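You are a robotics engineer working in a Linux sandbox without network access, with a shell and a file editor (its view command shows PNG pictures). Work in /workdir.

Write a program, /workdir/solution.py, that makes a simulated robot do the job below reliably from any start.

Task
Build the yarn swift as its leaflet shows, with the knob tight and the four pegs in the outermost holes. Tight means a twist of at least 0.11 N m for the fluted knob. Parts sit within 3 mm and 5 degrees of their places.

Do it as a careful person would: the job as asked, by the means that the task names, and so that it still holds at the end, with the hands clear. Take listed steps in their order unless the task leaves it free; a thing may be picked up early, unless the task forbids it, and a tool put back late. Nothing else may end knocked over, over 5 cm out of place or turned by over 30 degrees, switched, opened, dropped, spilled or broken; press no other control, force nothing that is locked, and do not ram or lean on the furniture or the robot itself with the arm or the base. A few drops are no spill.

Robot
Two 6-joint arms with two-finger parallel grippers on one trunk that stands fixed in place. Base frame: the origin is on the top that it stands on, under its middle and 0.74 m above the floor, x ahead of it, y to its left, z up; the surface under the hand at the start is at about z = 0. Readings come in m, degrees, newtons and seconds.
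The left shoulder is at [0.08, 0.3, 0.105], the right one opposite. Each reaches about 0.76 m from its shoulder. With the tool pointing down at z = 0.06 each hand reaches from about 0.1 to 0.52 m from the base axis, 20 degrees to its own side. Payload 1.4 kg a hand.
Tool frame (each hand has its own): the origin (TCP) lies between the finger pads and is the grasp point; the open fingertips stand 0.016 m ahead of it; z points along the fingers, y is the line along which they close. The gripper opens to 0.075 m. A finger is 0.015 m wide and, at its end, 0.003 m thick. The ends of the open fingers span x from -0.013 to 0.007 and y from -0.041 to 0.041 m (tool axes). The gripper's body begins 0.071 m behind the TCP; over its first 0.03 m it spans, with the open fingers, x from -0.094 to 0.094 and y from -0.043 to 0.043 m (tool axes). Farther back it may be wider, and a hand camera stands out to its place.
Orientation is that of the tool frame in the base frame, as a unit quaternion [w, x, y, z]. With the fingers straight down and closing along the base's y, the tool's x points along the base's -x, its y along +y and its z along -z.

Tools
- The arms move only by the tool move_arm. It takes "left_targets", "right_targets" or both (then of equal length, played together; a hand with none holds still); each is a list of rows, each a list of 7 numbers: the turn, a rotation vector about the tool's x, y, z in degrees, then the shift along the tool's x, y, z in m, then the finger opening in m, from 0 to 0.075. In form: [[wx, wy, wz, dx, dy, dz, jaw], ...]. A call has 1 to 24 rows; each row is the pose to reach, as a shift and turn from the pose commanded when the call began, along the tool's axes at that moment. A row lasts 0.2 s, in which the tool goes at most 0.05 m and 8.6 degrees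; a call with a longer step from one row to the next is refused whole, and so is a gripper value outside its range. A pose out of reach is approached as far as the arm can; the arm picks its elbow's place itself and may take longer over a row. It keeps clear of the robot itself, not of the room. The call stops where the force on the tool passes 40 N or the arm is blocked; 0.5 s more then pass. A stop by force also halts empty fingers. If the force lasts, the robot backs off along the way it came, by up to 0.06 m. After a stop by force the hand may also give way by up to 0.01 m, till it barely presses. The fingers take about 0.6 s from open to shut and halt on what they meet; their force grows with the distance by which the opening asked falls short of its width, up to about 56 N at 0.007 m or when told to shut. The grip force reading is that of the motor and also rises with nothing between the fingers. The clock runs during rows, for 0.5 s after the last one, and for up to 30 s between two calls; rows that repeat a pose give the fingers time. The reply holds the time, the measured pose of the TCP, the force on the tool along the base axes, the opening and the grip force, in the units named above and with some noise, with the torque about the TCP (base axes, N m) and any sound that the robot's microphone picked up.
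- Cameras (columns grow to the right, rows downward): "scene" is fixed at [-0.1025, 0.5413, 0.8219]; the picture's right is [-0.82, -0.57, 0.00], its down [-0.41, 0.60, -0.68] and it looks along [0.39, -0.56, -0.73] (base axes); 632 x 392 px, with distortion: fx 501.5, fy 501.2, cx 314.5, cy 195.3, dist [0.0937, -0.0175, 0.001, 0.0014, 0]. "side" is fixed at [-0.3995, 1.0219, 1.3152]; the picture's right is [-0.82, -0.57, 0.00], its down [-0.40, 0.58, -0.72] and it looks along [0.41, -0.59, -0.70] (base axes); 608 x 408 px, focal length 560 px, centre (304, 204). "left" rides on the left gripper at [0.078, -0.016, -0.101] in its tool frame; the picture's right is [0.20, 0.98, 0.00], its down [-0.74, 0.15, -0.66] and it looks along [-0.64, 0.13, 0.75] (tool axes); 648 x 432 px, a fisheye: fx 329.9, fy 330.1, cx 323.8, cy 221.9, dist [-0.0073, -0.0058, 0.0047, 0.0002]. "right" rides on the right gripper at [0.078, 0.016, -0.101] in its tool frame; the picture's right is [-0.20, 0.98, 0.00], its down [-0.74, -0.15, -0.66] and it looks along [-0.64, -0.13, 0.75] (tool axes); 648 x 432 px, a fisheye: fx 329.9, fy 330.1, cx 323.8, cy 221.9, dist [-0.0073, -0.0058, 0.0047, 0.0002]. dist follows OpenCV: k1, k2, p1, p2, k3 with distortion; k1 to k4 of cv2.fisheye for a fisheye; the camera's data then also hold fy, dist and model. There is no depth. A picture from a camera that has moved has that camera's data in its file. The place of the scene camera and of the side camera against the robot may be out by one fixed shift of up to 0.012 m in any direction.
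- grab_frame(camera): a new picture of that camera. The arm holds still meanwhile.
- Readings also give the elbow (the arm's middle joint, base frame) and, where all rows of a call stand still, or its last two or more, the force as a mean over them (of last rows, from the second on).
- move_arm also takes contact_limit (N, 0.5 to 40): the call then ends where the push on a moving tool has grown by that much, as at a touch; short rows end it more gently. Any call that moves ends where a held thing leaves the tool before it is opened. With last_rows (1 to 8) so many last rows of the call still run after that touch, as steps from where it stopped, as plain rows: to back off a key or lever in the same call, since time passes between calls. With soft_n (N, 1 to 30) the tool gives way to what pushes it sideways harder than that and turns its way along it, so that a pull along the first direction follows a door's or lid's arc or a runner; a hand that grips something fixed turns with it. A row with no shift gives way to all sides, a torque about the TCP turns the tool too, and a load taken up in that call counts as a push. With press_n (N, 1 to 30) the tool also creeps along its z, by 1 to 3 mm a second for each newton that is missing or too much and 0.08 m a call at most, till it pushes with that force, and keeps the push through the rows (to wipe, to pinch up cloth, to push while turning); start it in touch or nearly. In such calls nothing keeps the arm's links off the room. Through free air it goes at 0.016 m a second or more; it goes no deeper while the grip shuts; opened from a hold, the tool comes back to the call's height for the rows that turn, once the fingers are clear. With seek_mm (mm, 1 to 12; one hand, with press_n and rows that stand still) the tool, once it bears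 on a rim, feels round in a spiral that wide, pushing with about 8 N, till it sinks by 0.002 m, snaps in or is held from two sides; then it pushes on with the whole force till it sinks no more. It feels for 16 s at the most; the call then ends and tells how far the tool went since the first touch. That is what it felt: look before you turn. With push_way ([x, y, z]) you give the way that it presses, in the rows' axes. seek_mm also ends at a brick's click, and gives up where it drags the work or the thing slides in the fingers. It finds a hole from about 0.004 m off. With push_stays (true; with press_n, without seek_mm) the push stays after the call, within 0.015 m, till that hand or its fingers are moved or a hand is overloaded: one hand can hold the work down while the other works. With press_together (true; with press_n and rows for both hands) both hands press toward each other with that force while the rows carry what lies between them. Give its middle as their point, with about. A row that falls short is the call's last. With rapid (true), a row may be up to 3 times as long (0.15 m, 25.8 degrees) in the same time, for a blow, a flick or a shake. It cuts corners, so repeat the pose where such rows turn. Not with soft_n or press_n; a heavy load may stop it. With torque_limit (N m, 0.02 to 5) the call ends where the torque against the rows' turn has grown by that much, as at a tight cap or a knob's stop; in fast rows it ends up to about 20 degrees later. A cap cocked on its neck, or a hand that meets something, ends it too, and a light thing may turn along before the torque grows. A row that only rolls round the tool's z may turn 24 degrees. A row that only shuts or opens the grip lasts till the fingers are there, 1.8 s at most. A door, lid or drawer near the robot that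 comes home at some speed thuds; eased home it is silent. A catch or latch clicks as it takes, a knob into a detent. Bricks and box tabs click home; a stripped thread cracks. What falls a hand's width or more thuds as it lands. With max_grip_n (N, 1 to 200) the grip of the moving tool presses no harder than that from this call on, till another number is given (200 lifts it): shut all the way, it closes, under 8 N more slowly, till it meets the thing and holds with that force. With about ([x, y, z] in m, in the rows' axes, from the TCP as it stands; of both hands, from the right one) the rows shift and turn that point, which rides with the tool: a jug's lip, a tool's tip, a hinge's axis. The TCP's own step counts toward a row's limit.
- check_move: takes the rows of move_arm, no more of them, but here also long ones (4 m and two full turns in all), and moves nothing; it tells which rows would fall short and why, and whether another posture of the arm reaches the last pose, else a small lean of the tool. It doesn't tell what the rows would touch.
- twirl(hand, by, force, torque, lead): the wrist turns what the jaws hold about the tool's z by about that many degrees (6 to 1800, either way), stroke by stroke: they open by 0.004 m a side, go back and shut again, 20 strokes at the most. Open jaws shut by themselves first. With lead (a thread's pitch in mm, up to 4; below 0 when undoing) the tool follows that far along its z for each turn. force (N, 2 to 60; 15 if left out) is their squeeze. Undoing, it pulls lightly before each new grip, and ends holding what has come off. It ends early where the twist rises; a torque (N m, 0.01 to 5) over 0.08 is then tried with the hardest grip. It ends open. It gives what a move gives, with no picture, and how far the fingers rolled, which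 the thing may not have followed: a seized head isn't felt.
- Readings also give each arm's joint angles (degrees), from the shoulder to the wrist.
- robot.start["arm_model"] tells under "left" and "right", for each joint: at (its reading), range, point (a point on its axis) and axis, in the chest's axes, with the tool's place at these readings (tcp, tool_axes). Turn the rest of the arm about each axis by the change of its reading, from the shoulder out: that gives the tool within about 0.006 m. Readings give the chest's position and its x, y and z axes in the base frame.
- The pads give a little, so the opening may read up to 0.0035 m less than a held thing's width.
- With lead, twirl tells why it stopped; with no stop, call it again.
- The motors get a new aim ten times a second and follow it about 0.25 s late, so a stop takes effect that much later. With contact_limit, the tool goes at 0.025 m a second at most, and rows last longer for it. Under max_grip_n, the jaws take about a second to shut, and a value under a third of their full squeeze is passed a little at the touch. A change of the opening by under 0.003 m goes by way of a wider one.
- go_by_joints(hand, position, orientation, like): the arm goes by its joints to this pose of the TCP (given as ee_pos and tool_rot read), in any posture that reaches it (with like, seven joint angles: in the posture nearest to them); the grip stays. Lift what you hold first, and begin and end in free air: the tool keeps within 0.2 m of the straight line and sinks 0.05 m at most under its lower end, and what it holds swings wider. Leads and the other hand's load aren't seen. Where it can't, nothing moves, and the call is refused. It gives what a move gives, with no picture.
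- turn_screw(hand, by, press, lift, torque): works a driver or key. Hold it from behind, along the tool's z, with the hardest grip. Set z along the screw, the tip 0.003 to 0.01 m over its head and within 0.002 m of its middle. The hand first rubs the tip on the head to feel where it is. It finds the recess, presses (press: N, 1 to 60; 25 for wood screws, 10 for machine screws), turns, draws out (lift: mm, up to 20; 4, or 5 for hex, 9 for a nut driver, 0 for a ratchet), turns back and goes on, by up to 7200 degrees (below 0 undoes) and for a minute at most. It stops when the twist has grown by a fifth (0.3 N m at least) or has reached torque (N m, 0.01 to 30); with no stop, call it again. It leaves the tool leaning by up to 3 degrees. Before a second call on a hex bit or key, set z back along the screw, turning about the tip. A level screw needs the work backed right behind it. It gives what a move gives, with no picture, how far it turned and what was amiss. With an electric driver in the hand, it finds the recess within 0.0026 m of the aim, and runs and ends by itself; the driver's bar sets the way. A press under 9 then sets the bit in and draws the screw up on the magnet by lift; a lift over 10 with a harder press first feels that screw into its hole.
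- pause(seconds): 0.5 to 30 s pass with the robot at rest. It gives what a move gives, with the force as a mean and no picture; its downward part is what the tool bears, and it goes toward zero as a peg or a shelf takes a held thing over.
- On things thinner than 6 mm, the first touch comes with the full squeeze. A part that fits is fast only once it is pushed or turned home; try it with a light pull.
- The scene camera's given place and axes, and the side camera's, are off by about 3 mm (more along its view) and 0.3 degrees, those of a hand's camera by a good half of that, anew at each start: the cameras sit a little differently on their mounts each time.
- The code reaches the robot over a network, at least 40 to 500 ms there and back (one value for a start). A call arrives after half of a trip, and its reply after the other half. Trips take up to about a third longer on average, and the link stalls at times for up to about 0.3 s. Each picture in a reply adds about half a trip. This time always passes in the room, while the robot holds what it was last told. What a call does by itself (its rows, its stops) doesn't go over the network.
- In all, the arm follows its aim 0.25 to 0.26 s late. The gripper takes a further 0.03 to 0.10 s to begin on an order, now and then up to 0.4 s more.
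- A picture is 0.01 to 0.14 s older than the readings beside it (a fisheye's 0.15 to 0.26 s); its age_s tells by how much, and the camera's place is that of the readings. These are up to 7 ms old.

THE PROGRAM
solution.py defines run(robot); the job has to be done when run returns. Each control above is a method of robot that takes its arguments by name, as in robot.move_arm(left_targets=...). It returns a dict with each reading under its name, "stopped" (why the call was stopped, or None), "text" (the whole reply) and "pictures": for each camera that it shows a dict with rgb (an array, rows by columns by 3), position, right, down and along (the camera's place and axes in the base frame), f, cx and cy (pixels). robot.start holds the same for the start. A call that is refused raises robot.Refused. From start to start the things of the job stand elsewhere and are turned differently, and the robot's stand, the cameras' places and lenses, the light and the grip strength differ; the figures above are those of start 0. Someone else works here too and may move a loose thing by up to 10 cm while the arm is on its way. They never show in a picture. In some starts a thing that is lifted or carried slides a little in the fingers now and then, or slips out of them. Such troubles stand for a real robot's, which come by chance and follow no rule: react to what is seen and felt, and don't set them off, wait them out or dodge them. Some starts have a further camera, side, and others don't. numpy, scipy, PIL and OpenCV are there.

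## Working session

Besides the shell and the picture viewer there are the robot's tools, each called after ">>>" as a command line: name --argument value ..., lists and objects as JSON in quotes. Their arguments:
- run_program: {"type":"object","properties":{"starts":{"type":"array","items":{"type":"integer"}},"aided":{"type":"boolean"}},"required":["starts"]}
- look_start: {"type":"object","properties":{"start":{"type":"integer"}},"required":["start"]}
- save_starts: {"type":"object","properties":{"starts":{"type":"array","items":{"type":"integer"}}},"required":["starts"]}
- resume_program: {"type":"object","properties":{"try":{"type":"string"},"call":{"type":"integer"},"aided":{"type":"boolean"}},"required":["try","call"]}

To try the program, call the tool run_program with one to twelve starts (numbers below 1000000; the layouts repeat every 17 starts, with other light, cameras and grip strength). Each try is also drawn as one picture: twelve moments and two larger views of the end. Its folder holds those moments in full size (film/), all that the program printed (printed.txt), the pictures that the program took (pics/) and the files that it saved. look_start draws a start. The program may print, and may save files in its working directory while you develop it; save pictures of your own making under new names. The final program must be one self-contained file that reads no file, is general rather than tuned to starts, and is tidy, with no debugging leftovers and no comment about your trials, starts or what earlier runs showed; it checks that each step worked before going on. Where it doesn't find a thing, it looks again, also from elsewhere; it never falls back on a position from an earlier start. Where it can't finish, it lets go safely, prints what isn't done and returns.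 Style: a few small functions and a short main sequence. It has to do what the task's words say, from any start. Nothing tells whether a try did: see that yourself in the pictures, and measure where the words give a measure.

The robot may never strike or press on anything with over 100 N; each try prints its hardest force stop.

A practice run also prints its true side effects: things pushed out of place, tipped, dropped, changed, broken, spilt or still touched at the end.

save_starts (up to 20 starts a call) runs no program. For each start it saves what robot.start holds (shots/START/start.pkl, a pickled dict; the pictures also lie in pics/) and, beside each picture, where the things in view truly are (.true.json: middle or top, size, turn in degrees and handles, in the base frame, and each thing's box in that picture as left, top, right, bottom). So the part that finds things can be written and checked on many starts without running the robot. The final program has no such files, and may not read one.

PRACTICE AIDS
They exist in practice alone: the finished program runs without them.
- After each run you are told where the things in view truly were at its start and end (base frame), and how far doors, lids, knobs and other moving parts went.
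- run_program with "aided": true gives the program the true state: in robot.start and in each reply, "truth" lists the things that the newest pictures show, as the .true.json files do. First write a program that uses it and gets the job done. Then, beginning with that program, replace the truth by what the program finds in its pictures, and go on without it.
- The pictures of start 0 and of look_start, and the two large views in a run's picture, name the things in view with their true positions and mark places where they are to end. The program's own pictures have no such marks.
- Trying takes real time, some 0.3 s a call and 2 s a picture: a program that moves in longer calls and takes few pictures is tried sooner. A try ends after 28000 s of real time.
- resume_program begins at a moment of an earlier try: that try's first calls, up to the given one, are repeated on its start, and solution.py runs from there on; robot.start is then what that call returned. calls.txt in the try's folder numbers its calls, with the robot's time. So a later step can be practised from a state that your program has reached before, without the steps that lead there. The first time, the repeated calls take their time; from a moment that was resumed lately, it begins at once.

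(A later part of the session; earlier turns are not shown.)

```bash
cd /workdir/dev; cat src/60_motion.py; cat src/10_geometry.py
```

```text
# ---------------------------------------------------------------- moving an arm

SLIDES = sorted(((depth, pitch) for depth in (0, 0.003, 0.006, 0.01, -0.004) for pitch in range(-16, 17, 4)),
                key=lambda slide: np.hypot(1000 * slide[0], slide[1]))
BOB = shift(z=np.array([0.003, 0.003, 0, 0]))


class Hand:
    """Moves one arm. Goals are true poses of the tool; the commands make up for its errors and its lag."""

    def __init__(self, robot, world, arm):
        self.robot, self.world, self.arm, self.partner = robot, world, arm, None
        self.command, self.bias = arm.joints, np.zeros(6)
        self.jaw = self.width = 0.075
        self.view, self.traces, self.parked = None, [], False

    @property
    def pose(self):
        return self.arm.tool.pose

    @property
    def load(self):
        return next((part for part in self.world.parts if part.parent is self.arm.tool), None)

    def send(self, joints, **options):
        """One call with a row for each set of joint angles. Gives the reason if it ended early."""
        steps = inv(link_poses(self.command)[-1]) @ link_poses(joints)[-1]
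        rows = [[*np.roll(to_twist(step), 3).tolist(), self.jaw] for step in steps]
        reply = self.robot.move_arm(**{self.arm.name + "_targets": rows}, **options)
        self.arm.note(self.arm.read_tool(reply))
        self.width, self.parked = reply[self.arm.name + "_gripper_width"], False
        stopped = reply["stopped"] or next((key for key in reply if "out of reach" in key), "")
        self.command = self.arm.joints if stopped else joints[-1]
        return stopped

    def aims(self, tools):
        joints = self.arm.readings_at(tools) + self.bias
        if np.isnan(joints).any():
            raise Trouble(f"a pose is out of the {self.arm.name} arm's reach")
        return np.clip(joints, JOINT_LOW - 1, JOINT_HIGH + 1)

    def follow(self, tools, pace=1.0, **options):
        """Goes through poses that lie close together. Gives the reason if it ended early."""
        joints = np.vstack([self.command, self.aims(tools)])
        poses = link_poses(joints)[-1]
        steps = np.array([to_twist(step) for step in inv(poses[:-1]) @ poses[1:]])
        effort = np.maximum(norm(steps[:, :3], axis=1) / 0.035, norm(steps[:, 3:], axis=1) / 7) / pace
        gone = np.r_[0, np.cumsum(effort + 1e-9)]
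        stops = np.r_[np.linspace(0, gone[-1], int(gone[-1]) + 2)[1:], gone[-1], gone[-1]]
        rows = np.stack([np.interp(stops, gone, angles) for angles in joints.T], 1)
        for call in np.array_split(rows, (len(rows) + 23) // 24):
            if stopped := self.send(call, **options):
                return stopped

    def pass_by(self, postures, pace=1.0):
        corners = np.vstack([posture_of(self.arm, self.pose), postures])
        if stopped := self.follow(tool_at(self.arm, between(corners, 20)), pace):
            raise Trouble(f"the {self.arm.name} arm was stopped ({stopped})")

    def glide(self, goal, pace=0.4):
        self.pass_by(posture_of(self.arm, goal), pace)

    def settle(self, goal, tolerance, tip=(0, 0, 0)):
        """Goes straight to a pose and works off the lag till the tip, a point that rides with the tool, is there.
        Small bobs free the joints of their friction."""
        self.glide(goal)
        for k in range(6):
            if norm((apply(self.pose, [tip]) - apply(goal, [tip])) * [1, 1, 0.5]) < tolerance:
                break
            lag = np.clip(self.arm.readings_at(goal) - self.arm.joints, -1.5, 1.5) * (k > 0)
            self.bias = np.clip(self.bias + lag - 0.6 * np.clip(lag, -0.3, 0.3), -3, 3)
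            if stopped := self.send(self.aims(BOB @ goal)):
                raise Trouble(f"the {self.arm.name} arm was stopped ({stopped})")

    def rise(self, height):
        """Goes straight up by this much, or as far as the arm reaches."""
        tools = shift(z=np.linspace(0, height, 20)) @ self.pose
        joints = self.arm.readings_at(tools)
        reached = np.cumprod(((joints > JOINT_LOW - 1) & (joints < JOINT_HIGH + 1)).all(1)) > 0
        if reached.any():
            self.follow(tools[reached], 0.4)

    def has_room_at(self, tool):
        load = self.load and moved(tool @ self.load.offset, balls_of(self.load))
        return Space(self.world, self.arm, [self.load]).margin(tool[None], self.width, load)[0] > 0.01

    def pass_to(self, goal, jaw=None):
        """Goes to a pose by a free path."""
        part = self.load
        if part is None:
            self.jaw, self.bias = self.jaw if jaw is None else jaw, np.zeros(6)
        path = plan_path(Space(self.world, self.arm, [part]), self.pose, goal, self.width if part else self.jaw,
                         part and moved(part.offset, balls_of(part)))
        if path is None:
            raise Trouble(f"the {self.arm.name} arm finds no free path")
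        corners, margin = path
        self.pass_by(corners, (0.6 if part else 1) * margin / ROOMY)

    def park(self):
        if not self.parked:
            self.arm.park = choose_park(self.world, self.arm)
            self.pass_to(tool_at(self.arm, self.arm.park))
            self.parked = True

    def travel(self, goal, jaw=None):
        """Goes to a pose, after the other hand has made way."""
        self.partner.park()
        self.pass_to(goal, jaw)

    def set_jaw(self, jaw):
        self.jaw = jaw
        self.send(np.tile(self.command, (3, 1)))

    def snap(self):
        picture = self.robot.grab_frame(camera=self.arm.name)["pictures"][self.arm.name]
        self.view = View(self.arm, picture, self.width, self.view and self.view.table)
        return self.view

    def look(self):
        """Takes in a new picture. The part in the hand may have slid; a peg is light and does so only on the way."""
        world, before, view = self.world, self.view, self.snap()
        if part := self.load:
            part.jostle(spread(0.05, 0.03, 0.05, 0.05, 0.15, 0.05))
            if part.kind != "peg" or norm(origin(view.read_tool - before.read_tool)) > 0.02:
                slides = [shift(*-depth * self.pose[Z, :3]) @ turn(Y, pitch) for depth, pitch in SLIDES]
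                world.second_guess(part, view, slides, spread(1.5, 0.3, 1.5, 0.7, 2, 0.7),
                                   0.3 if part.kind == "peg" else 0.15)
        self.traces = digest(world.belief, view, world.known(), world.known())

    def saw(self, part, least=0.45):
        """Whether the last picture showed the part where it is thought to be, as far as it was in view."""
        traces = of_part(self.traces, part)
        return support(traces)[1] < 10 or share(traces) >= least


# ---------------------------------------------------------------- looking for the parts

HOME = np.array([0, 0.17, 0.21, 0, 20, 0])
SURVEY = np.array([[-5, 0.17, 0.21, -15, 20, 0], [-30, 0.17, 0.168, 15, 3, 0], [-55, 0.17, 0.21, 15, 20, 0],
                   [-80, 0.17, 0.168, -15, 3, 0], [0, 0.17, 0.168, 15, 3, 0], [0, 0.17, 0.21, 45, 20, 0]])


def mirrored(arm, postures):
    return postures * [arm.side, 1, 1, arm.side, 1, arm.side]


def survey(world, hands):
    """Draws both hands up and in, looks over the table with each, and finds the parts and the walls."""
    for hand in hands.values():
        bearing, distance = posture_of(hand.arm, hand.pose)[:2]
        hand.jaw = 0.0
        hand.pass_by([[bearing, distance - 0.04, 0.19, 0, 20, 0], HOME + [bearing, 0, 0, 0, 0, 0], HOME])
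    views = []
    for hand in hands.values():
        for posture in mirrored(hand.arm, SURVEY):
            hand.pass_by(posture)
            views.append(hand.snap())
        hand.pass_by(HOME)
    missing = [part for part in world.parts[:7] if not world.find(part, views)]
    for part in missing:
        world.map_room(views)
        search(hand, part, views, origin(world.foot.pose))
    world.tell_arms_apart(views)
    world.map_room(views)


def viewpoints(hand, place):
    """Poses to look from: at a place from several sides, then all around. A hand that carries something
    begins with steps up and aside."""
    if hand.load:
        yield from filter(hand.has_room_at, shift(*ring(0.06, 6, 0.06)[[0, 3, 1, 4, 2, 5]].T) @ hand.pose)
    back, height, tilt = np.array([[0.1, 0.17, 12], [0, 0.13, 0], [0.05, 0.1, 0], [0.2, 0.17, 20]]).T
    for heading in posture_of(hand.arm, shift(*place))[0] + np.array([0, 75, -75, 35, -35]):
        tools = shift(*place[:2]) @ turn(Z, heading) @ shift(-back, 0, height) @ turn(Y, -tilt) @ DOWN
        yield from islice(filter(hand.has_room_at, tools), 1)
    yield from filter(hand.has_room_at, tool_at(hand.arm, [[b, 0.25, 0.2, 0, 20, 0] for b in (0, -35, 35, -70, 70)]))


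def search(hand, part, views, place):
    """Takes further pictures till the part is found."""
    both = sorted([hand, hand.partner], key=lambda each: norm(origin(each.arm.stand) - place))
    for hand in [hand] if hand.load else both:
        for tool in viewpoints(hand, place):
            hand.travel(tool)
            hand.look()
            views.append(hand.view)
            if hand.world.find(part, views):
                return
    raise Trouble(f"the {part.kind} is not to be found")


def expect_play(world, base, tilt=0.1):
    """Allows for what a thing on the table may have moved since the last look. The arms on the bolt may
    have spun, and lie level unless they are pressed."""
    base.loosen(spread(2, 2, 0, 0, 0, 1))
    for bar, height, spin in ((world.lower, STACK["lower arm"], 2), (world.upper, 0, 1)):
        if base is world.foot and bar.rides_on(base):
            level = shift(z=height) @ turn(Z, heading_of(bar.offset))
            bar.reset(bar.parent, level, spread(0.2, 0.2, 0.1, tilt, tilt, spin))


def catch_up(hand, base):
    """If the last picture does not show a thing on the table as it was, finds out where it is now."""
    world, riders = hand.world, [trace for trace in hand.traces if trace.part.rides_on(base)]
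    lost = share(riders) < 0.75 and not hand.saw(base, 0.75 if "arm" in base.kind else 0.45)
    lost = lost and not world.find(base, [hand.view])
    cross = base is world.foot and world.lower.rides_on(base)
    if lost:
        search(hand, base, [hand.view], origin(base.pose))
    if cross and not (hand.saw(world.lower) and hand.saw(world.upper)):
        spins = turn(Z, sorted(range(-180, 180, 6), key=abs))
        world.second_guess(world.lower, hand.view, spins, spread(0.3, 0.3, 0.1, 0.5, 0.5, 3))
    if lost:
        raise Trouble(f"the {base.kind} had to be looked for")


def check_hold(hand):
    """Feels and sees that the part is still in the hand. Little is seen of the black spacer over the dark foot."""
    if load := hand.load:
        if not (HANDLING[load.kind].fits(hand.width) and hand.saw(load, 0.25 if load.kind == "spacer" else 0.45)):
            raise Trouble(f"the {load.kind} does not lie well in the hand")


def watch(hand, part):
    """Looks at a part that should lie still, and at the part in the hand. Gives up the step if one is astray."""
    base, before = hand.world.base_of(part), part.pose
    expect_play(hand.world, base)
    hand.look()
    catch_up(hand, base)
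    change = to_twist(inv(before) @ part.pose)
    if norm(change[:3]) > 0.02 or abs(change[5]) > 6 and part.kind.endswith("arm"):
        raise Trouble(f"the {part.kind} is not where it was")
    check_hold(hand)
"""Builds the yarn swift: spacer, crossed arms, washer and knob on the bolt, then the four pegs.

One Kalman filter holds the errors of both robot arms and the poses of all parts. It is fed by
fitting the outlines of the parts to the pictures of the hand cameras. Grips and paths are chosen
against that model, and every step is looked at before the next one begins.
Lengths are in metres, angles in degrees, and poses are 4 x 4 matrices.
"""
from itertools import compress, islice
from operator import itemgetter

import cv2
import numpy as np
from numpy.linalg import inv, norm
from scipy.optimize import linear_sum_assignment
from scipy.spatial.distance import cdist
from scipy.spatial.transform import Rotation


class Trouble(Exception):
    """A step did not go as planned."""


# ---------------------------------------------------------------- poses and arm kinematics

X, Y, Z = range(3)


def shift(x=0.0, y=0.0, z=0.0):
    offset = np.stack(np.broadcast_arrays(x, y, z), -1)
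    pose = np.tile(np.eye(4), offset.shape[:-1] + (1, 1))
    pose[..., :3, 3] = offset
    return pose


def turn(axis, degrees):
    angle, i, j = np.radians(degrees), (axis + 1) % 3, (axis + 2) % 3
    pose = np.tile(np.eye(4), np.shape(angle) + (1, 1))
    pose[..., i, i] = pose[..., j, j] = np.cos(angle)
    pose[..., j, i], pose[..., i, j] = np.sin(angle), -np.sin(angle)
    return pose


def apply(pose, points):
    return np.asarray(points) @ np.swapaxes(pose[..., :3, :3], -1, -2) + pose[..., None, :3, 3]


def origin(pose):
    return pose[..., :3, 3]


def pose_of(position, axes):
    pose = shift(*position)
    pose[:3, :3] = axes
    return pose


def from_twist(twist):
    return pose_of(twist[:3], Rotation.from_rotvec(twist[3:], degrees=True).as_matrix())


def to_twist(pose):
    return np.r_[origin(pose), Rotation.from_matrix(pose[:3, :3]).as_rotvec(degrees=True)]


def adjoint(pose):
    """Maps a small twist in the axes of a pose to the axes of its parent."""
    axes, matrix = pose[:3, :3], np.zeros((6, 6))
    matrix[:3, :3] = matrix[3:, 3:] = axes
    matrix[:3, 3:] = np.radians(np.cross(origin(pose), axes.T).T)
    return matrix


def angle_of(y, x):
    return np.degrees(np.arctan2(y, x))


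def heading_of(pose):
    return angle_of(pose[..., Y, X], pose[..., X, X])


def laid_flat(pose):
    return shift(*origin(pose)[:2]) @ turn(Z, heading_of(pose))


def wrap(degrees):
    return (degrees + 180) % 360 - 180


def ramp(value, zero, one):
    return np.clip((value - zero) / (one - zero), 0, 1)


DOWN = turn(Y, 180)
LINKS = [(np.eye(4), Z), (shift(0.02), Y), (shift(z=0.264) @ turn(Y, -90), Y),
         (shift(0.245, 0, 0.06) @ turn(Y, -90), Y), (shift(z=-0.074), X), (DOWN, Z)]
FLANGE = shift(0.044, 0, 0.1662)
JOINT_LOW = np.array([-148, -88, 28, -88, -88, -118])
JOINT_HIGH = np.array([148, 118, 175, 88, 88, 118])


def link_poses(joints):
    """The poses of the six links and of the tool, seen from the shoulder."""
    poses = [np.eye(4)]
    for k, (link, axis) in enumerate(LINKS):
        poses.append(poses[-1] @ link @ turn(axis, joints[..., k]))
    return poses[1:] + [poses[-1] @ FLANGE]


def joints_for(tool):
    """The joint angles for a tool pose seen from the shoulder; NaN where it is too far."""
    wrist = origin(tool @ inv(FLANGE))
    yaw = angle_of(wrist[..., 1], wrist[..., 0])
    axes = turn(Z, -yaw) @ tool
    pitch = angle_of(-axes[..., 0, 2], -axes[..., 2, 2])
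    swing = np.degrees(np.arcsin(np.clip(axes[..., 1, 2], -1, 1)))
    roll = angle_of(axes[..., 1, 0], axes[..., 1, 1])
    out = np.hypot(wrist[..., 0], wrist[..., 1]) - 0.02 + 0.074 * np.sin(np.radians(pitch))
    up = wrist[..., 2] + 0.074 * np.cos(np.radians(pitch))
    upper, fore = 0.264, np.hypot(0.245, 0.06)
    cosine = (out ** 2 + up ** 2 - upper ** 2 - fore ** 2) / (2 * upper * fore)
    bend = np.arccos(np.where(abs(cosine) <= 1, cosine, np.nan))
    shoulder = angle_of(out, up) - angle_of(fore * np.sin(bend), upper + fore * np.cos(bend))
    elbow = np.degrees(bend) + angle_of(0.06, 0.245)
    return np.stack([yaw, shoulder, elbow, pitch + 180 - shoulder - elbow, swing, roll], -1)


# ---------------------------------------------------------------- shapes of the parts

def ring(radius, count, height=0.0):
    angle = (np.arange(count) + 0.5) * 2 * np.pi / count
    return np.stack([radius * np.cos(angle), radius * np.sin(angle), np.full(count, height)], 1)


def densify(polygon, step=0.001):
    closed = np.vstack([polygon, polygon[:1]])
    along = np.r_[0, np.cumsum(norm(np.diff(closed, axis=0), axis=1))]
    stops = np.arange(0, along[-1], step)
    return np.stack([np.interp(stops, along, closed[:, k]) for k in range(3)], 1)


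class Solid:
    """A box with rounded upright corners and rounded edges: a bar, a drum or a ball."""

    def __init__(self, colour, length, width, bottom, top, corner, edge=0.0, lobes=None):
        self.colour, self.corner, self.edge = colour, corner, edge
        self.middle = np.array([0, 0, (bottom + top) / 2])
        self.half = np.array([length, width, top - bottom]) / 2
        self.core = self.half - [corner, corner, edge]
        level = ring(1, 96)
        plan = np.sign(level) * self.core + (corner - edge) * level
        if lobes is not None:
            centres = ring(corner - lobes, 6)
            plan = centres[np.argmax(level @ centres.T, 1)] + (lobes - edge) * level
        rise = np.radians(np.r_[-90:0:15, -1, 1, 15:91:15])[:, None, None]
        height = (np.sign(rise) * self.core[Z] + edge * np.sin(rise)) * [0, 0, 1]
        self.vertices = (self.middle + plan + edge * np.cos(rise) * level + height).reshape(-1, 3)

    def distance(self, points):
        x, y, z = np.moveaxis(abs(points - self.middle) - self.core, -1, 0)
        flat = np.hypot(np.maximum(x, 0), np.maximum(y, 0)) + np.minimum(np.maximum(x, y), 0)
        flat -= self.corner - self.edge
        inside = np.minimum(np.maximum(flat, z), 0)
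        return np.hypot(np.maximum(flat, 0), np.maximum(z, 0)) + inside - self.edge

    def depth(self, eye, rays):
        """How far the rays go till they meet this solid; infinite where they miss it."""
        along = rays @ (self.middle - eye)
        near = np.flatnonzero(norm(eye + along[:, None] * rays - self.middle, axis=1) < norm(self.half))
        depth, gone = np.full(len(rays), np.inf), np.maximum(along[near] - norm(self.half), 0)
        for _ in range(12 if len(near) else 0):
            gap = self.distance(eye + gone[:, None] * rays[near])
            gone = gone + gap
            depth[near] = np.where(gap < 0.001, gone, np.inf)
        return depth

    def outline(self, eye):
        ahead = self.middle + np.clip(eye - self.middle, -self.half, self.half) - eye + 1e-9
        right = np.cross(ahead, [0.48, 0.6, 0.64])
        seen = (self.vertices - eye) @ np.array([right, np.cross(ahead, right) / norm(ahead), ahead]).T
        hull = cv2.convexHull(np.float32(1000 * seen[:, :2] / seen[:, 2:]), returnPoints=False)
        return densify(self.vertices[hull[:, 0]])


class Hole:
    """The rim of a hole in a top face or in the floor of a notch; with a depth, what is seen through the hole."""

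    def __init__(self, colour, radius, x, height, depth=0.0, notch=0.0):
        self.colour, self.radius, self.depth, self.notch = colour, radius, depth, notch
        self.middle, self.rim = np.array([x, 0, height]), ring(radius, 64)

    def outline(self, eye):
        def sight_lines_at(height):
            return eye + (points - eye) * ((height - eye[Z]) / (points[:, Z] - eye[Z]))[:, None]

        eye = eye - self.middle
        wall_seen = self.rim @ eye < self.radius ** 2
        points = self.rim - np.outer(wall_seen, [0, 0, self.depth])
        seen = norm(sight_lines_at(np.where(wall_seen, 0, -self.depth))[:, :2], axis=1) < 1.001 * self.radius
        seen &= abs(sight_lines_at(self.notch)[:, X]) < BAR_WIDTH / 2
        return self.middle + points[seen & (eye[Z] > 0.37 * norm(eye))]


def drum(colour, radius, bottom, top, edge=0.0, lobes=None):
    return Solid(colour, 2 * radius, 2 * radius, bottom, top, radius, edge, lobes)


def turned(colour, *profile):
    """A convex piece from the lathe, given by pairs of radius and height in mm."""
    radii, heights = np.array(profile).T / 1000
    solid = drum(colour, radii.max(), heights.min(), heights.max(), np.ptp(radii))
    solid.vertices = np.vstack([ring(radius, 96, height) for radius, height in zip(radii, heights)])
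    return solid


def bar_shapes(notch):
    holes = [Hole("light wood", 0.0052, x, 0.02) for x in BAR_HOLES]
    return [Solid("light wood", 0.44, BAR_WIDTH, 0, 0.02, 0.008, 0.0015),
            Hole("light wood", 0.0052, 0, 0.02 - notch, notch=notch)] + holes


BAR_WIDTH, BAR_HOLES = 0.0337, (0.2, -0.2, 0.16, -0.16, 0.12, -0.12)
BLOCK_HOLES = (-0.0675, -0.0225, 0.0225, 0.0675)
BOLT_TOP = 0.09
SHAPES = {
    "foot": [drum("dark wood", 0.08, 0, 0.026, 0.008), drum(None, 0.005, 0.026, BOLT_TOP)],
    "lower arm": bar_shapes(0.01),
    "upper arm": bar_shapes(0.0),
    "block": [Solid("light wood", 0.19, 0.05, 0, 0.024, 0.004, 0.002)],
    "spacer": [drum("black", 0.0238, 0, 0.022, 0.0005)],
    "washer": [drum("white", 0.0186, 0, 0.008, 0.001), Hole("white", 0.0055, 0, 0.0075, 0.007)],
    "knob": [drum("red", 0.018, 0.007, 0.026, 0.002, lobes=0.004), drum("red", 0.0097, 0, 0.007)],
    "peg": [turned("dark wood", (7.95, 15), (6.8, 107)), turned("dark wood", (4.2, 0), (4.85, 1.5), (4.85, 15)),
            turned("dark wood", (6.8, 107), (10.4, 113.3), (10.4, 118.3), (6.1, 125))],
}
```

```bash
cd /workdir/dev; cat t_dry.py; cat t_base.py; cat t_base2.py; cat exp_base.py; cat src/40_search.py
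```

```text
"""kinematic dry run: no pictures, perfect execution. usage: t_dry.py "layouts" [seed: the foot or a part gets moved]"""
import sys; sys.path.insert(0,'/workdir/dev')
from off import *
import sol, inspect
class Mock:
    class Refused(Exception): pass
    def __init__(s,W): s.W=W; s.cmd={}; s.calls=0; s.rows=0; s.start=None; s.width=0.03
    def move_arm(s,left_targets=None,right_targets=None,**kw):
        n='left' if left_targets else 'right'; rows=left_targets or right_targets; assert len(rows)<=24
        P=[np.eye(4)]+[from_twist(np.roll(r[:6],3)) for r in rows]
        for a,b in zip(P,P[1:]):
            t=to_twist(inv(a)@b); assert norm(t[:3])<=0.05 and norm(t[3:])<=8.6,t
        T=s.cmd[n]=s.cmd[n]@P[-1]; s.calls+=1; s.rows+=len(rows); q=Rotation.from_matrix(T[:3,:3]).as_quat()
        return {n+'_ee_pos':origin(T),n+'_tool_rot':[q[3],*q[:3]],n+'_gripper_width':rows[-1][6] or s.width,'stopped':None}
ORIG={k:getattr(sol,k) for k in ('plan_path','grasp','drag','choose_site','put','watch','turn_knob')}
def shove(W,part,rng):
    for _ in range(300):
        d=rng.uniform(0.03,0.1); a=rng.uniform(0,6.28); pose=shift(d*np.cos(a),d*np.sin(a))@laid_flat(part.pose)@turn(Z,rng.uniform(-30,30))
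        reach=min(norm(origin(pose)[:2]-origin(x.stand)[:2]) for x in W.arms)
        if room_for(W,part,pose[None])[0]>0.005 and 0.13<reach<0.5: part.offset=pose; return '%s shoved %d'%(part.kind,1000*d)
def dry(W,seed=None):
    R=Mock(W); hands={}
    for a in W.arms:
        a.park=np.array([0,0.17,0.2,0,30,0]); a.note(a.stand@link_poses(a.readings_at(tool_at(a,HOME)))[-1]); R.cmd[a.name]=a.latest; hands[a]=Hand(R,W,a)
    sol.Hand.look=lambda self:None; l,r=hands.values(); l.partner,r.partner=r,l
    log=[]; rng=np.random.default_rng(seed); event=[None if seed is None else rng.choice(['spacer','lower arm','upper arm','upper arm','washer','knob','peg'])]
    def pp(space,start,goal,jaw,load=None):
        t=time.time(); r=ORIG['plan_path'](space,start,goal,jaw,load)
        if r is None: log.append('NOPATH(%.0fs)'%(time.time()-t))
        elif r[1]<0.02 and not any(f.function=='has_path' for f in inspect.stack(0)): log.append('%s%d'%('L' if load is not None else 'e',1000*r[1]))
        return r
    def gr(hand,part,grip,h): R.width=h.width-0.0005; log.append(hand.arm.name[0].upper()+':'+part.kind[:3]); return ORIG['grasp'](hand,part,grip,h)
    def dr(W,hands,part,end):
        t=to_twist(inv(part.pose)@end); log.append('DRAG[%d %d %d m%d]'%(1000*t[0],1000*t[1],t[5],1000*plan_drag(W,part,end)[0])); return ORIG['drag'](W,hands,part,end)
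    def cs(W):
        t=time.time(); s=ORIG['choose_site'](W); log.append('|%s'%('' if stands_at(W,s) else ' mv%d'%(1000*norm(origin(s-W.foot.pose))))); return s
    def put(hand,part,seat):
        if part.kind==event[0] and seat.parent.rides_on(W.foot):
            event[0]=None; hand.travel(tool_above(part,seat,seat.hover)); raise Trouble(shove(W,W.foot,rng))
        return ORIG['put'](hand,part,seat)
    def tk(hand,grip,h):
        W.knob.offset=shift(z=KNOB_SEATED); log.append('stroke%d'%(h[0]-h[-1])); return 1
    sol.plan_path,sol.grasp,sol.drag,sol.choose_site,sol.put,sol.turn_knob=pp,gr,dr,cs,put,tk
    sol.print=lambda t:log.append('<'+t.split('because ')[-1]+'>'); t0=time.time(); ok=True
    try:
        for name in list(STEPS)[1:]: attempt(W,hands,STEPS[name])
    except Trouble as e: log.append('FAILED '+str(e)); ok=False
    let_go(W,hands)
    return ok,' '.join(log)+' calls %d t %.0f'%(R.calls,time.time()-t0)
if __name__=='__main__':
    for s in eval(sys.argv[1]):
        print(s,dry(pickle.load(open(f'/tmp/w{s}.pkl','rb')),100*int(sys.argv[2])+s if len(sys.argv)>2 else None)[1],flush=True)
from sol import *
import pickle,re,collections
np.set_printoptions(precision=3,suppress=True,linewidth=200)
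out,lc,rc,lm,rm=pickle.load(open('/workdir/runs/029_start5/base.pkl','rb'))
D=[]; C=collections.Counter()
for name,T,jaw,text in out:
    last=3 if name=='left' else 4
    if 'every row' in text: res='ok'
    else:
        m=re.search(r'\(row (\d+): ([^;]*); short by ([\d.]+) m and ([\d.]+)',text)
        res=('early ' if int(m.group(1))<last else '')+m.group(2) if m else text[:60]
    C[name,res]+=1; D.append((name,T,jaw,res))
if __name__=='__main__':
  for k,v in C.items(): print(k,v)
  stand={'left':shift(0.06,0.3,0.105),'right':shift(0.06,-0.3,0.105)}
  for name in ('left','right'):
    rows=[]
    for n,T,jaw,res in D:
        if n!=name or res.startswith('early') or 'joint' in res: continue
        f=FINGER_BALLS+[0,jaw/2,0,0]; hand=moved(T,np.vstack([f,f*[1,-1,1,1],HAND_BALLS,[*origin(lm if n=='left' else rm),0.028]]))
        c=hand[:,:3]-[0.06,0.3,0]; g=np.min([s.distance(c)-hand[:,3] for s in ARM_BASE])
        own=gaps(hand[-1:],moved(stand[n]@link_poses(joints_for(inv(stand[n])@T))[1],LINK_BALLS[1])[:3])
        rows.append((min(g,own),res=='ok',np.hypot(*(origin(T)[:2]-[0.06,0.3]))))
    rows=np.array(rows)
    for lo in np.arange(-0.07,0.03,0.01):
        s=(rows[:,0]>=lo)&(rows[:,0]<lo+0.01); print(name,'gap %.2f'%lo,s.sum(),rows[s,1].sum())
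    for lo in np.arange(0.06,0.14,0.01):
        s=(rows[:,2]>=lo)&(rows[:,2]<lo+0.01); print(name,'r %.2f'%lo,s.sum(),rows[s,1].sum())
from t_base import *
from scipy.optimize import minimize, differential_evolution
stand=shift(0.06,0.3,0.105); S=[(T,jaw,res=='ok') for n,T,jaw,res in D if n=='left' and not res.startswith('early')]
y=np.array([s[2] for s in S]); H=[]; LK=[]; YAW=[]
for T,jaw,ok in S:
    f=FINGER_BALLS+[0,jaw/2,0,0]; H.append(moved(T,np.vstack([f,f*[1,-1,1,1],HAND_BALLS,[*origin(lm),0.028]])))
    J=joints_for(inv(stand)@T); LK.append(moved(stand@link_poses(J)[1],LINK_BALLS[1])[:3]); YAW.append(J[0])
H=np.array(H); LK=np.array(LK); C=H[...,:3]-[0.06,0.3,0]
G=np.stack([s.distance(C)-H[...,3] for s in ARM_BASE],-1)
print('worst violation among ok samples by ball (rows) and solid'); print((1000*G[y].min(0)).round().T)
print('own',gaps(H[y][:,-1:],LK[y]).min())
def box(C,hx,hy,z0,z1):
    d=np.stack([abs(C[...,0])-hx,abs(C[...,1])-hy,abs(C[...,2]-(z0+z1)/2)-(z1-z0)/2],-1); return norm(np.maximum(d,0),axis=-1)+np.minimum(d.max(-1),0)
def cyl(C,r,z0,z1):
    d=np.stack([norm(C[...,:2],axis=-1)-r,abs(C[...,2]-(z0+z1)/2)-(z1-z0)/2],-1); return norm(np.maximum(d,0),axis=-1)+np.minimum(d.max(-1),0)
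def gap(p):
    p=p/1000; g=np.minimum(np.minimum(box(C,p[0],p[1],p[2],p[3]),cyl(C,p[4],p[2],p[5])),cyl(C,p[6],p[2],p[7]))-H[...,3]
    g[:,-1]+=p[8]; g[:,-2]+=p[9]; g[:,14:20]+=p[10]; return g.min(1)
def loss(p):
    g=gap(p)/0.003; return np.logaddexp(0,np.where(y,-g,g)).sum()
b=[(20,60),(60,130),(0,45),(45,80),(20,80),(60,130),(10,60),(100,180),(-10,25),(-10,25),(-10,15)]
r=differential_evolution(loss,b,maxiter=60,popsize=10,seed=0); print(r.x.round(),r.fun,((gap(r.x)>0)!=y).sum(),len(y))
g=gap(r.x); print('ok min',np.sort(g[y])[:8],'bad max',np.sort(g[~y])[-12:])

def run(robot):
    import pickle,time
    W=World(robot.start); L,Rr=W.arms; hands={arm: Hand(robot, W, arm) for arm in W.arms}
    left,right=hands.values(); left.partner,right.partner=right,left
    survey(W,hands); right.park(); left.park(); out=[]; rng=np.random.default_rng(0); t0=time.time()
    def ask(h,tools,jaw):
        arm=h.arm; here=arm.stand@link_poses(h.command)[-1]
        rows=[[*np.roll(to_twist(inv(here)@t),3).tolist(),jaw] for t in tools]
        try: return robot.check_move(**{arm.name+'_targets':rows})['text']
        except robot.Refused as e: return 'REFUSED '+str(e)
    def ok(arm,T):
        J=joints_for(inv(arm.stand)@T); return bool(((J>JOINT_LOW)&(J<JOINT_HIGH)).all())
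    def low(T,jaw):
        b=moved(T,np.vstack([FINGER_BALLS+[0,jaw/2,0,0],(FINGER_BALLS+[0,jaw/2,0,0])*[1,-1,1,1],HAND_BALLS])); return (b[:,2]-b[:,3]).min()
    n=0
    while n<1500 and time.time()-t0<600:
        p=np.array([rng.uniform(-90,30),rng.uniform(0.06,0.14),rng.uniform(0.015,0.06),rng.uniform(-118,118),rng.uniform(-45,45),rng.uniform(-30,30)]); jaw=rng.choice([0.0,0.05,0.07])
        T=tool_at(L,p); far=tool_at(L,p+[0,0.1,0.03,0,0,0])
        if ok(L,T) and ok(L,far) and low(T,jaw)>-0.01 and (T[:2,2]@(origin(T)-origin(L.stand))[:2])<0.01:
            n+=1; out.append(('left',T,jaw,ask(left,[tool_at(L,[p[0],0.3,0.15,0,0,0]),far,T],jaw)))
    n=0
    while n<600 and time.time()-t0<900:
        b,r=np.radians(rng.uniform(-90,30)),rng.uniform(0.06,0.14); q=posture_of(Rr,shift(0.06+r*np.cos(b),0.3+r*np.sin(b),0))
        p=np.array([q[0],q[1],rng.uniform(0.015,0.06),rng.uniform(-118,118),rng.uniform(-55,55),rng.uniform(-30,30)]); jaw=rng.choice([0.0,0.05,0.07])
        T=tool_at(Rr,p); far=tool_at(Rr,p+[-12,-0.08,0.03,0,0,0])
        if ok(Rr,T) and ok(Rr,far) and low(T,jaw)>-0.01:
            n+=1; out.append(('right',T,jaw,ask(right,[tool_at(Rr,[0,0.3,0.15,0,0,0]),tool_at(Rr,[55,0.35,0.15,0,0,0]),far,T],jaw)))
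    pickle.dump((out,left.command,right.command,L.mount,Rr.mount),open('base.pkl','wb')); print(len(out),time.time()-t0)


# ---------------------------------------------------------------- the table from above

CELL = 0.004
GRID_CORNER = np.array([-0.14, -0.9])
GRID = np.stack(np.mgrid[:235, :450], -1) * CELL + GRID_CORNER
GRID_POINTS = np.dstack([GRID, np.zeros(GRID.shape[:2])])


def unexplained(view, parts):
    """Where the picture shows something else than the gripper and these parts."""
    camera, covered = view.recall(), np.zeros(view.clear.shape, np.uint8)
    for part in parts:
        seen = inv(camera) @ part.pose
        for solid in part.solids:
            points = apply(seen, solid.outline(origin(inv(seen))))
            if points[:, Z].min() > -0.05:
                cv2.fillPoly(covered, [np.int32(view.pixels(points))], 1)
    return view.clear * (1 - cv2.dilate(covered, np.ones((5, 5))))


def from_above(view, image, height):
    """The image laid out on the grid at a height, and the camera's distance from each cell."""
    points = apply(inv(view.recall()) @ shift(z=height), GRID_POINTS)
    return sample(image, view.pixels(points)), norm(points, axis=2)


def footprint(solid, yaw, widening):
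    """A mask of the grid cells that a solid covers."""
    size = int((solid.half.max() + widening) / CELL) + 1
    cells = np.dstack([*np.mgrid[-size:size + 1, -size:size + 1] * CELL, np.zeros((2 * size + 1,) * 2)])
    return np.float32(solid.distance(apply(turn(Z, -yaw), cells) * [1, 1, 0] + solid.middle) < widening)


def likely_places(part, heading, views, known, count=8):
    """The poses on the table, headed about this way, where the pictures have the part's colour in its shape."""
    solid = next(solid for solid in part.solids if solid.colour)
    total = np.zeros(GRID.shape[:2] + (3,), np.float32)
    for view in views:
        layers = np.dstack([likeness(solid.colour, view.tones), likeness("table", view.tones), view.clear])
        laid, distance = from_above(view, layers * unexplained(view, known)[..., None], solid.middle[Z])
        total += laid / distance[..., None] ** 3
    colour, table, _ = np.moveaxis(total / (total[..., 2:] + 0.5), -1, 0)
    yaws, scores = heading + (np.arange(-90, 90, 3) if part.is_long else np.zeros(1)), []
    for yaw in yaws:
        inside, around = footprint(solid, yaw, 0), footprint(solid, yaw, 0.02)
        around -= np.pad(inside, (len(around) - len(inside)) // 2)
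        scores.append(cv2.filter2D(colour, -1, inside / inside.sum())
                      + cv2.filter2D(table - colour, -1, 0.5 * around / around.sum()))
    best, places = np.max(scores, 0), []
    for _ in range(count):
        cell = np.unravel_index(np.argmax(best), best.shape)
        if best[cell] < 0.55:
            break
        places.append(shift(*GRID[cell]) @ turn(Z, yaws[np.argmax([score[cell] for score in scores])]))
        offsets = apply(inv(places[-1]), GRID_POINTS)
        best[(abs(offsets[..., :2]) < np.clip(solid.half[:2] * 0.5, 0.025, None)).all(-1)] = 0
    return places


def distance_map(mask):
    """The distance of each grid cell from a mask; below zero inside it."""
    outside, inside = (cv2.distanceTransform(np.uint8(cells), cv2.DIST_L2, 5) for cells in (mask == 0, mask))
    return np.clip((outside - inside) * CELL, -1, 1)


def at_cells(grid_map, points):
    cell = np.clip(np.int32((points[..., :2] - GRID_CORNER) / CELL + 0.5), 0, np.array(GRID.shape[:2]) - 1)
    return grid_map[cell[..., X], cell[..., Y]]


def opened(mask, size):
    return cv2.morphologyEx(np.uint8(mask), cv2.MORPH_OPEN, np.ones((size, size))) > 0


def closed(mask, size):
    disc = cv2.getStructuringElement(cv2.MORPH_ELLIPSE, (size, size))
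    return cv2.morphologyEx(np.uint8(mask), cv2.MORPH_CLOSE, disc) > 0


class Room:
    """All that is not part of the kit: walls, low things, and leaflets that stand leaning back."""

    LEVELS = (0.0, 0.06, 0.12)
    LEAN = np.radians(24)

    def __init__(self, views, parts, middle):
        free, seen = np.zeros((3,) + GRID.shape[:2], bool), np.zeros(GRID.shape[:2], bool)
        for view in views:
            shown = unexplained(view, parts)
            table = opened((likeness("table", view.tones) > 0.5) & ~view.glare, 3)
            layers = np.dstack([shown * table, cv2.erode(shown, np.ones((5, 5)))])
            for k, height in enumerate(self.LEVELS):
                laid, distance = from_above(view, layers, height)
                laid = (laid > 0.5) & (distance < 0.9)[..., None]
                free[k:] |= laid[..., 0]
                seen |= laid[..., 1] & (k == 0)
        on_table, beyond = self.extent(opened(free[0], 7))
        by_the_robot = (GRID[..., X] < 0.13) & (abs(GRID[..., Y]) < 0.43)
        by_a_part = [part.solids[0].distance(apply(inv(part.pose), GRID_POINTS)) < 0.015 for part in parts]
        things = ~free & seen & on_table & ~by_the_robot & ~np.any(by_a_part, 0)
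        self.walls, self.tall = distance_map(beyond), distance_map(closed(opened(things[2], 7), 25))
        self.low = [distance_map(opened(level & (self.tall > CELL), size)) for level, size in zip(things, (3, 7))]
        nearest = (self.tall < 0) & (norm(GRID - middle[:2], axis=2) < at_cells(self.tall, middle) + 0.02)
        back = (GRID[nearest] - middle[:2]).sum(0)
        self.back = np.r_[back / (norm(back) + 1e-9), 0]

    @staticmethod
    def extent(table):
        """The table's area, and what lies beyond it on the sides where the robot does not stand."""
        hull = cv2.convexHull(cv2.findNonZero(np.uint8(table)))
        corners, beyond = GRID[hull[:, 0, 1], hull[:, 0, 0]], np.zeros(table.shape, bool)
        for normal in ring(1, 180)[:, :2]:
            if normal[X] > -0.2:
                beyond |= GRID @ normal > (corners @ normal).max()
        return cv2.fillConvexPoly(np.uint8(0 * table), hull, 1) > 0, beyond

    def distance(self, points):
        upright = points - points[..., Z:] * np.tan(self.LEAN) * self.back
        nearest = np.maximum(at_cells(self.tall, points), at_cells(self.tall, upright) * np.cos(self.LEAN))
        for outline, top in zip(self.low, self.LEVELS[1:]):
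            nearest = np.minimum(nearest, np.maximum(at_cells(outline, points), points[..., Z] - top))
        return np.minimum(nearest, at_cells(self.walls, points))


class World:
    """The robot and the parts, as far as they are known."""

    LYING = spread(10, 10, 0.2, 0.1, 0.1, 3)

    def __init__(self, start):
        self.belief = Belief()
        self.table = Frame(self.belief, None)
        self.arms = [Arm(self.table, name, start) for name in ("left", "right")]
        kinds = ["foot", "lower arm", "upper arm", "block", "spacer", "washer", "knob"] + 4 * ["peg"]
        self.parts = [Part(self.belief, kind) for kind in kinds]
        self.foot, self.lower, self.upper, self.block, self.spacer, self.washer, self.knob = self.parts[:7]
        self.pegs = self.parts[7:]
        for peg, x in zip(self.pegs, BLOCK_HOLES):
            peg.reset(self.block, shift(x, 0, 0.009), spread(0.3, 0.3, 0.2, 0.7, 0.7))
        self.room = None

    def known(self):
        return [part for part in self.parts if part.rides_on(self.table)]

    def riders(self, part):
        return [other for other in self.parts if other.rides_on(part)]

    def base_of(self, part):
        """The thing on the table that a part lies in or on, or else the part itself."""
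        return part if part.parent is self.table else self.base_of(part.parent)

    def return_to_now(self):
        for arm in self.arms:
            arm.take(arm.latest)

    def map_room(self, views):
        self.room = Room(views, self.known(), origin(self.foot.pose))
        self.return_to_now()

    def try_place(self, part, pose, views):
        """Fits a part to the pictures, beginning at this pose; gives the share of its outline seen."""
        part.reset(self.table, pose, self.LYING + spread(rz=20 * (part is self.knob)))
        counts = np.zeros(2)
        ranges = np.array([norm(origin(view.recall()) - origin(pose)) for view in views])
        for k in np.argsort(ranges):
            traces = digest(self.belief, views[k], self.riders(part), self.known())
            counts += (ranges.min() / ranges[k]) ** 2 * support(of_part(traces, part))
        return counts[0] / (counts[1] + 5)

    def find(self, part, views):
        """Looks for a part on the table in these pictures; tells whether it is there. A long part may seem
        to fit with its holes one place off, so it is also tried shifted along."""
        def try_all(poses):
            for pose in poses:
                if max(trials, key=itemgetter(0))[0] < 0.85:
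                    self.belief.restore(without)
                    trials.append((self.try_place(part, pose, views), part.pose, self.belief.save()))
            return max(trials, key=itemgetter(0))

        last_place = laid_flat(part.pose)
        trials = [(0.55, last_place, self.belief.save())]
        part.reset(None, last_place, spread())
        without = self.belief.save()
        best = try_all(likely_places(part, heading_of(last_place), views, self.known()) + [last_place])
        if part.is_long:
            best = try_all(best[1] @ shift(np.array([0.04, -0.04, 0.08, -0.08, 0.02, -0.02, 0.12, -0.12])))
        self.belief.restore(best[2])
        self.return_to_now()
        return best is not trials[0]

    def second_guess(self, part, view, steps, deviation, margin=0.15):
        """If a part fits a picture badly, moves it by the step, in its parent's axes, that fits clearly better."""
        view.recall()
        saved, best, in_view = self.belief.save(), (-1,), 0
        for k, step in enumerate([np.eye(4), *steps]):
            self.belief.restore(saved)
            part.offset = step @ part.offset
            part.jostle(deviation * (k > 0))
            guess = self.belief.save()
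            agreeing, expected = support(fit_outlines(self.belief, view, self.riders(part), self.known(), 10), 15)
            in_view = in_view or expected
            score = agreeing / max(expected, 0.8 * in_view, 1) + margin * (k == 0) - 0.001 * k
            best = max(best, (score, guess), key=itemgetter(0))
            if score > 0.92 or not in_view:
                break
        self.belief.restore(best[1])

    def tell_arms_apart(self, views):
        """The middle hole of the lower arm lies deep, in its notch; that of the upper arm lies on top."""
        def votes():
            count, holes = 0, (self.lower.shapes[1], self.upper.shapes[1])
            for view in views:
                view.recall()
                saved = self.belief.save()
                traces = fit_outlines(self.belief, view, [self.lower, self.upper], self.known(), 4)
                count += sum(trace.agrees().sum() for trace in traces if trace.shape in holes)
                self.belief.restore(saved)
            return count

        def swap():
            self.lower, self.upper = self.upper, self.lower
            self.lower.become("lower arm")
            self.upper.become("upper arm")

        unswapped = votes()
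        swap()
        if votes() < unswapped:
            swap()
        self.return_to_now()
```

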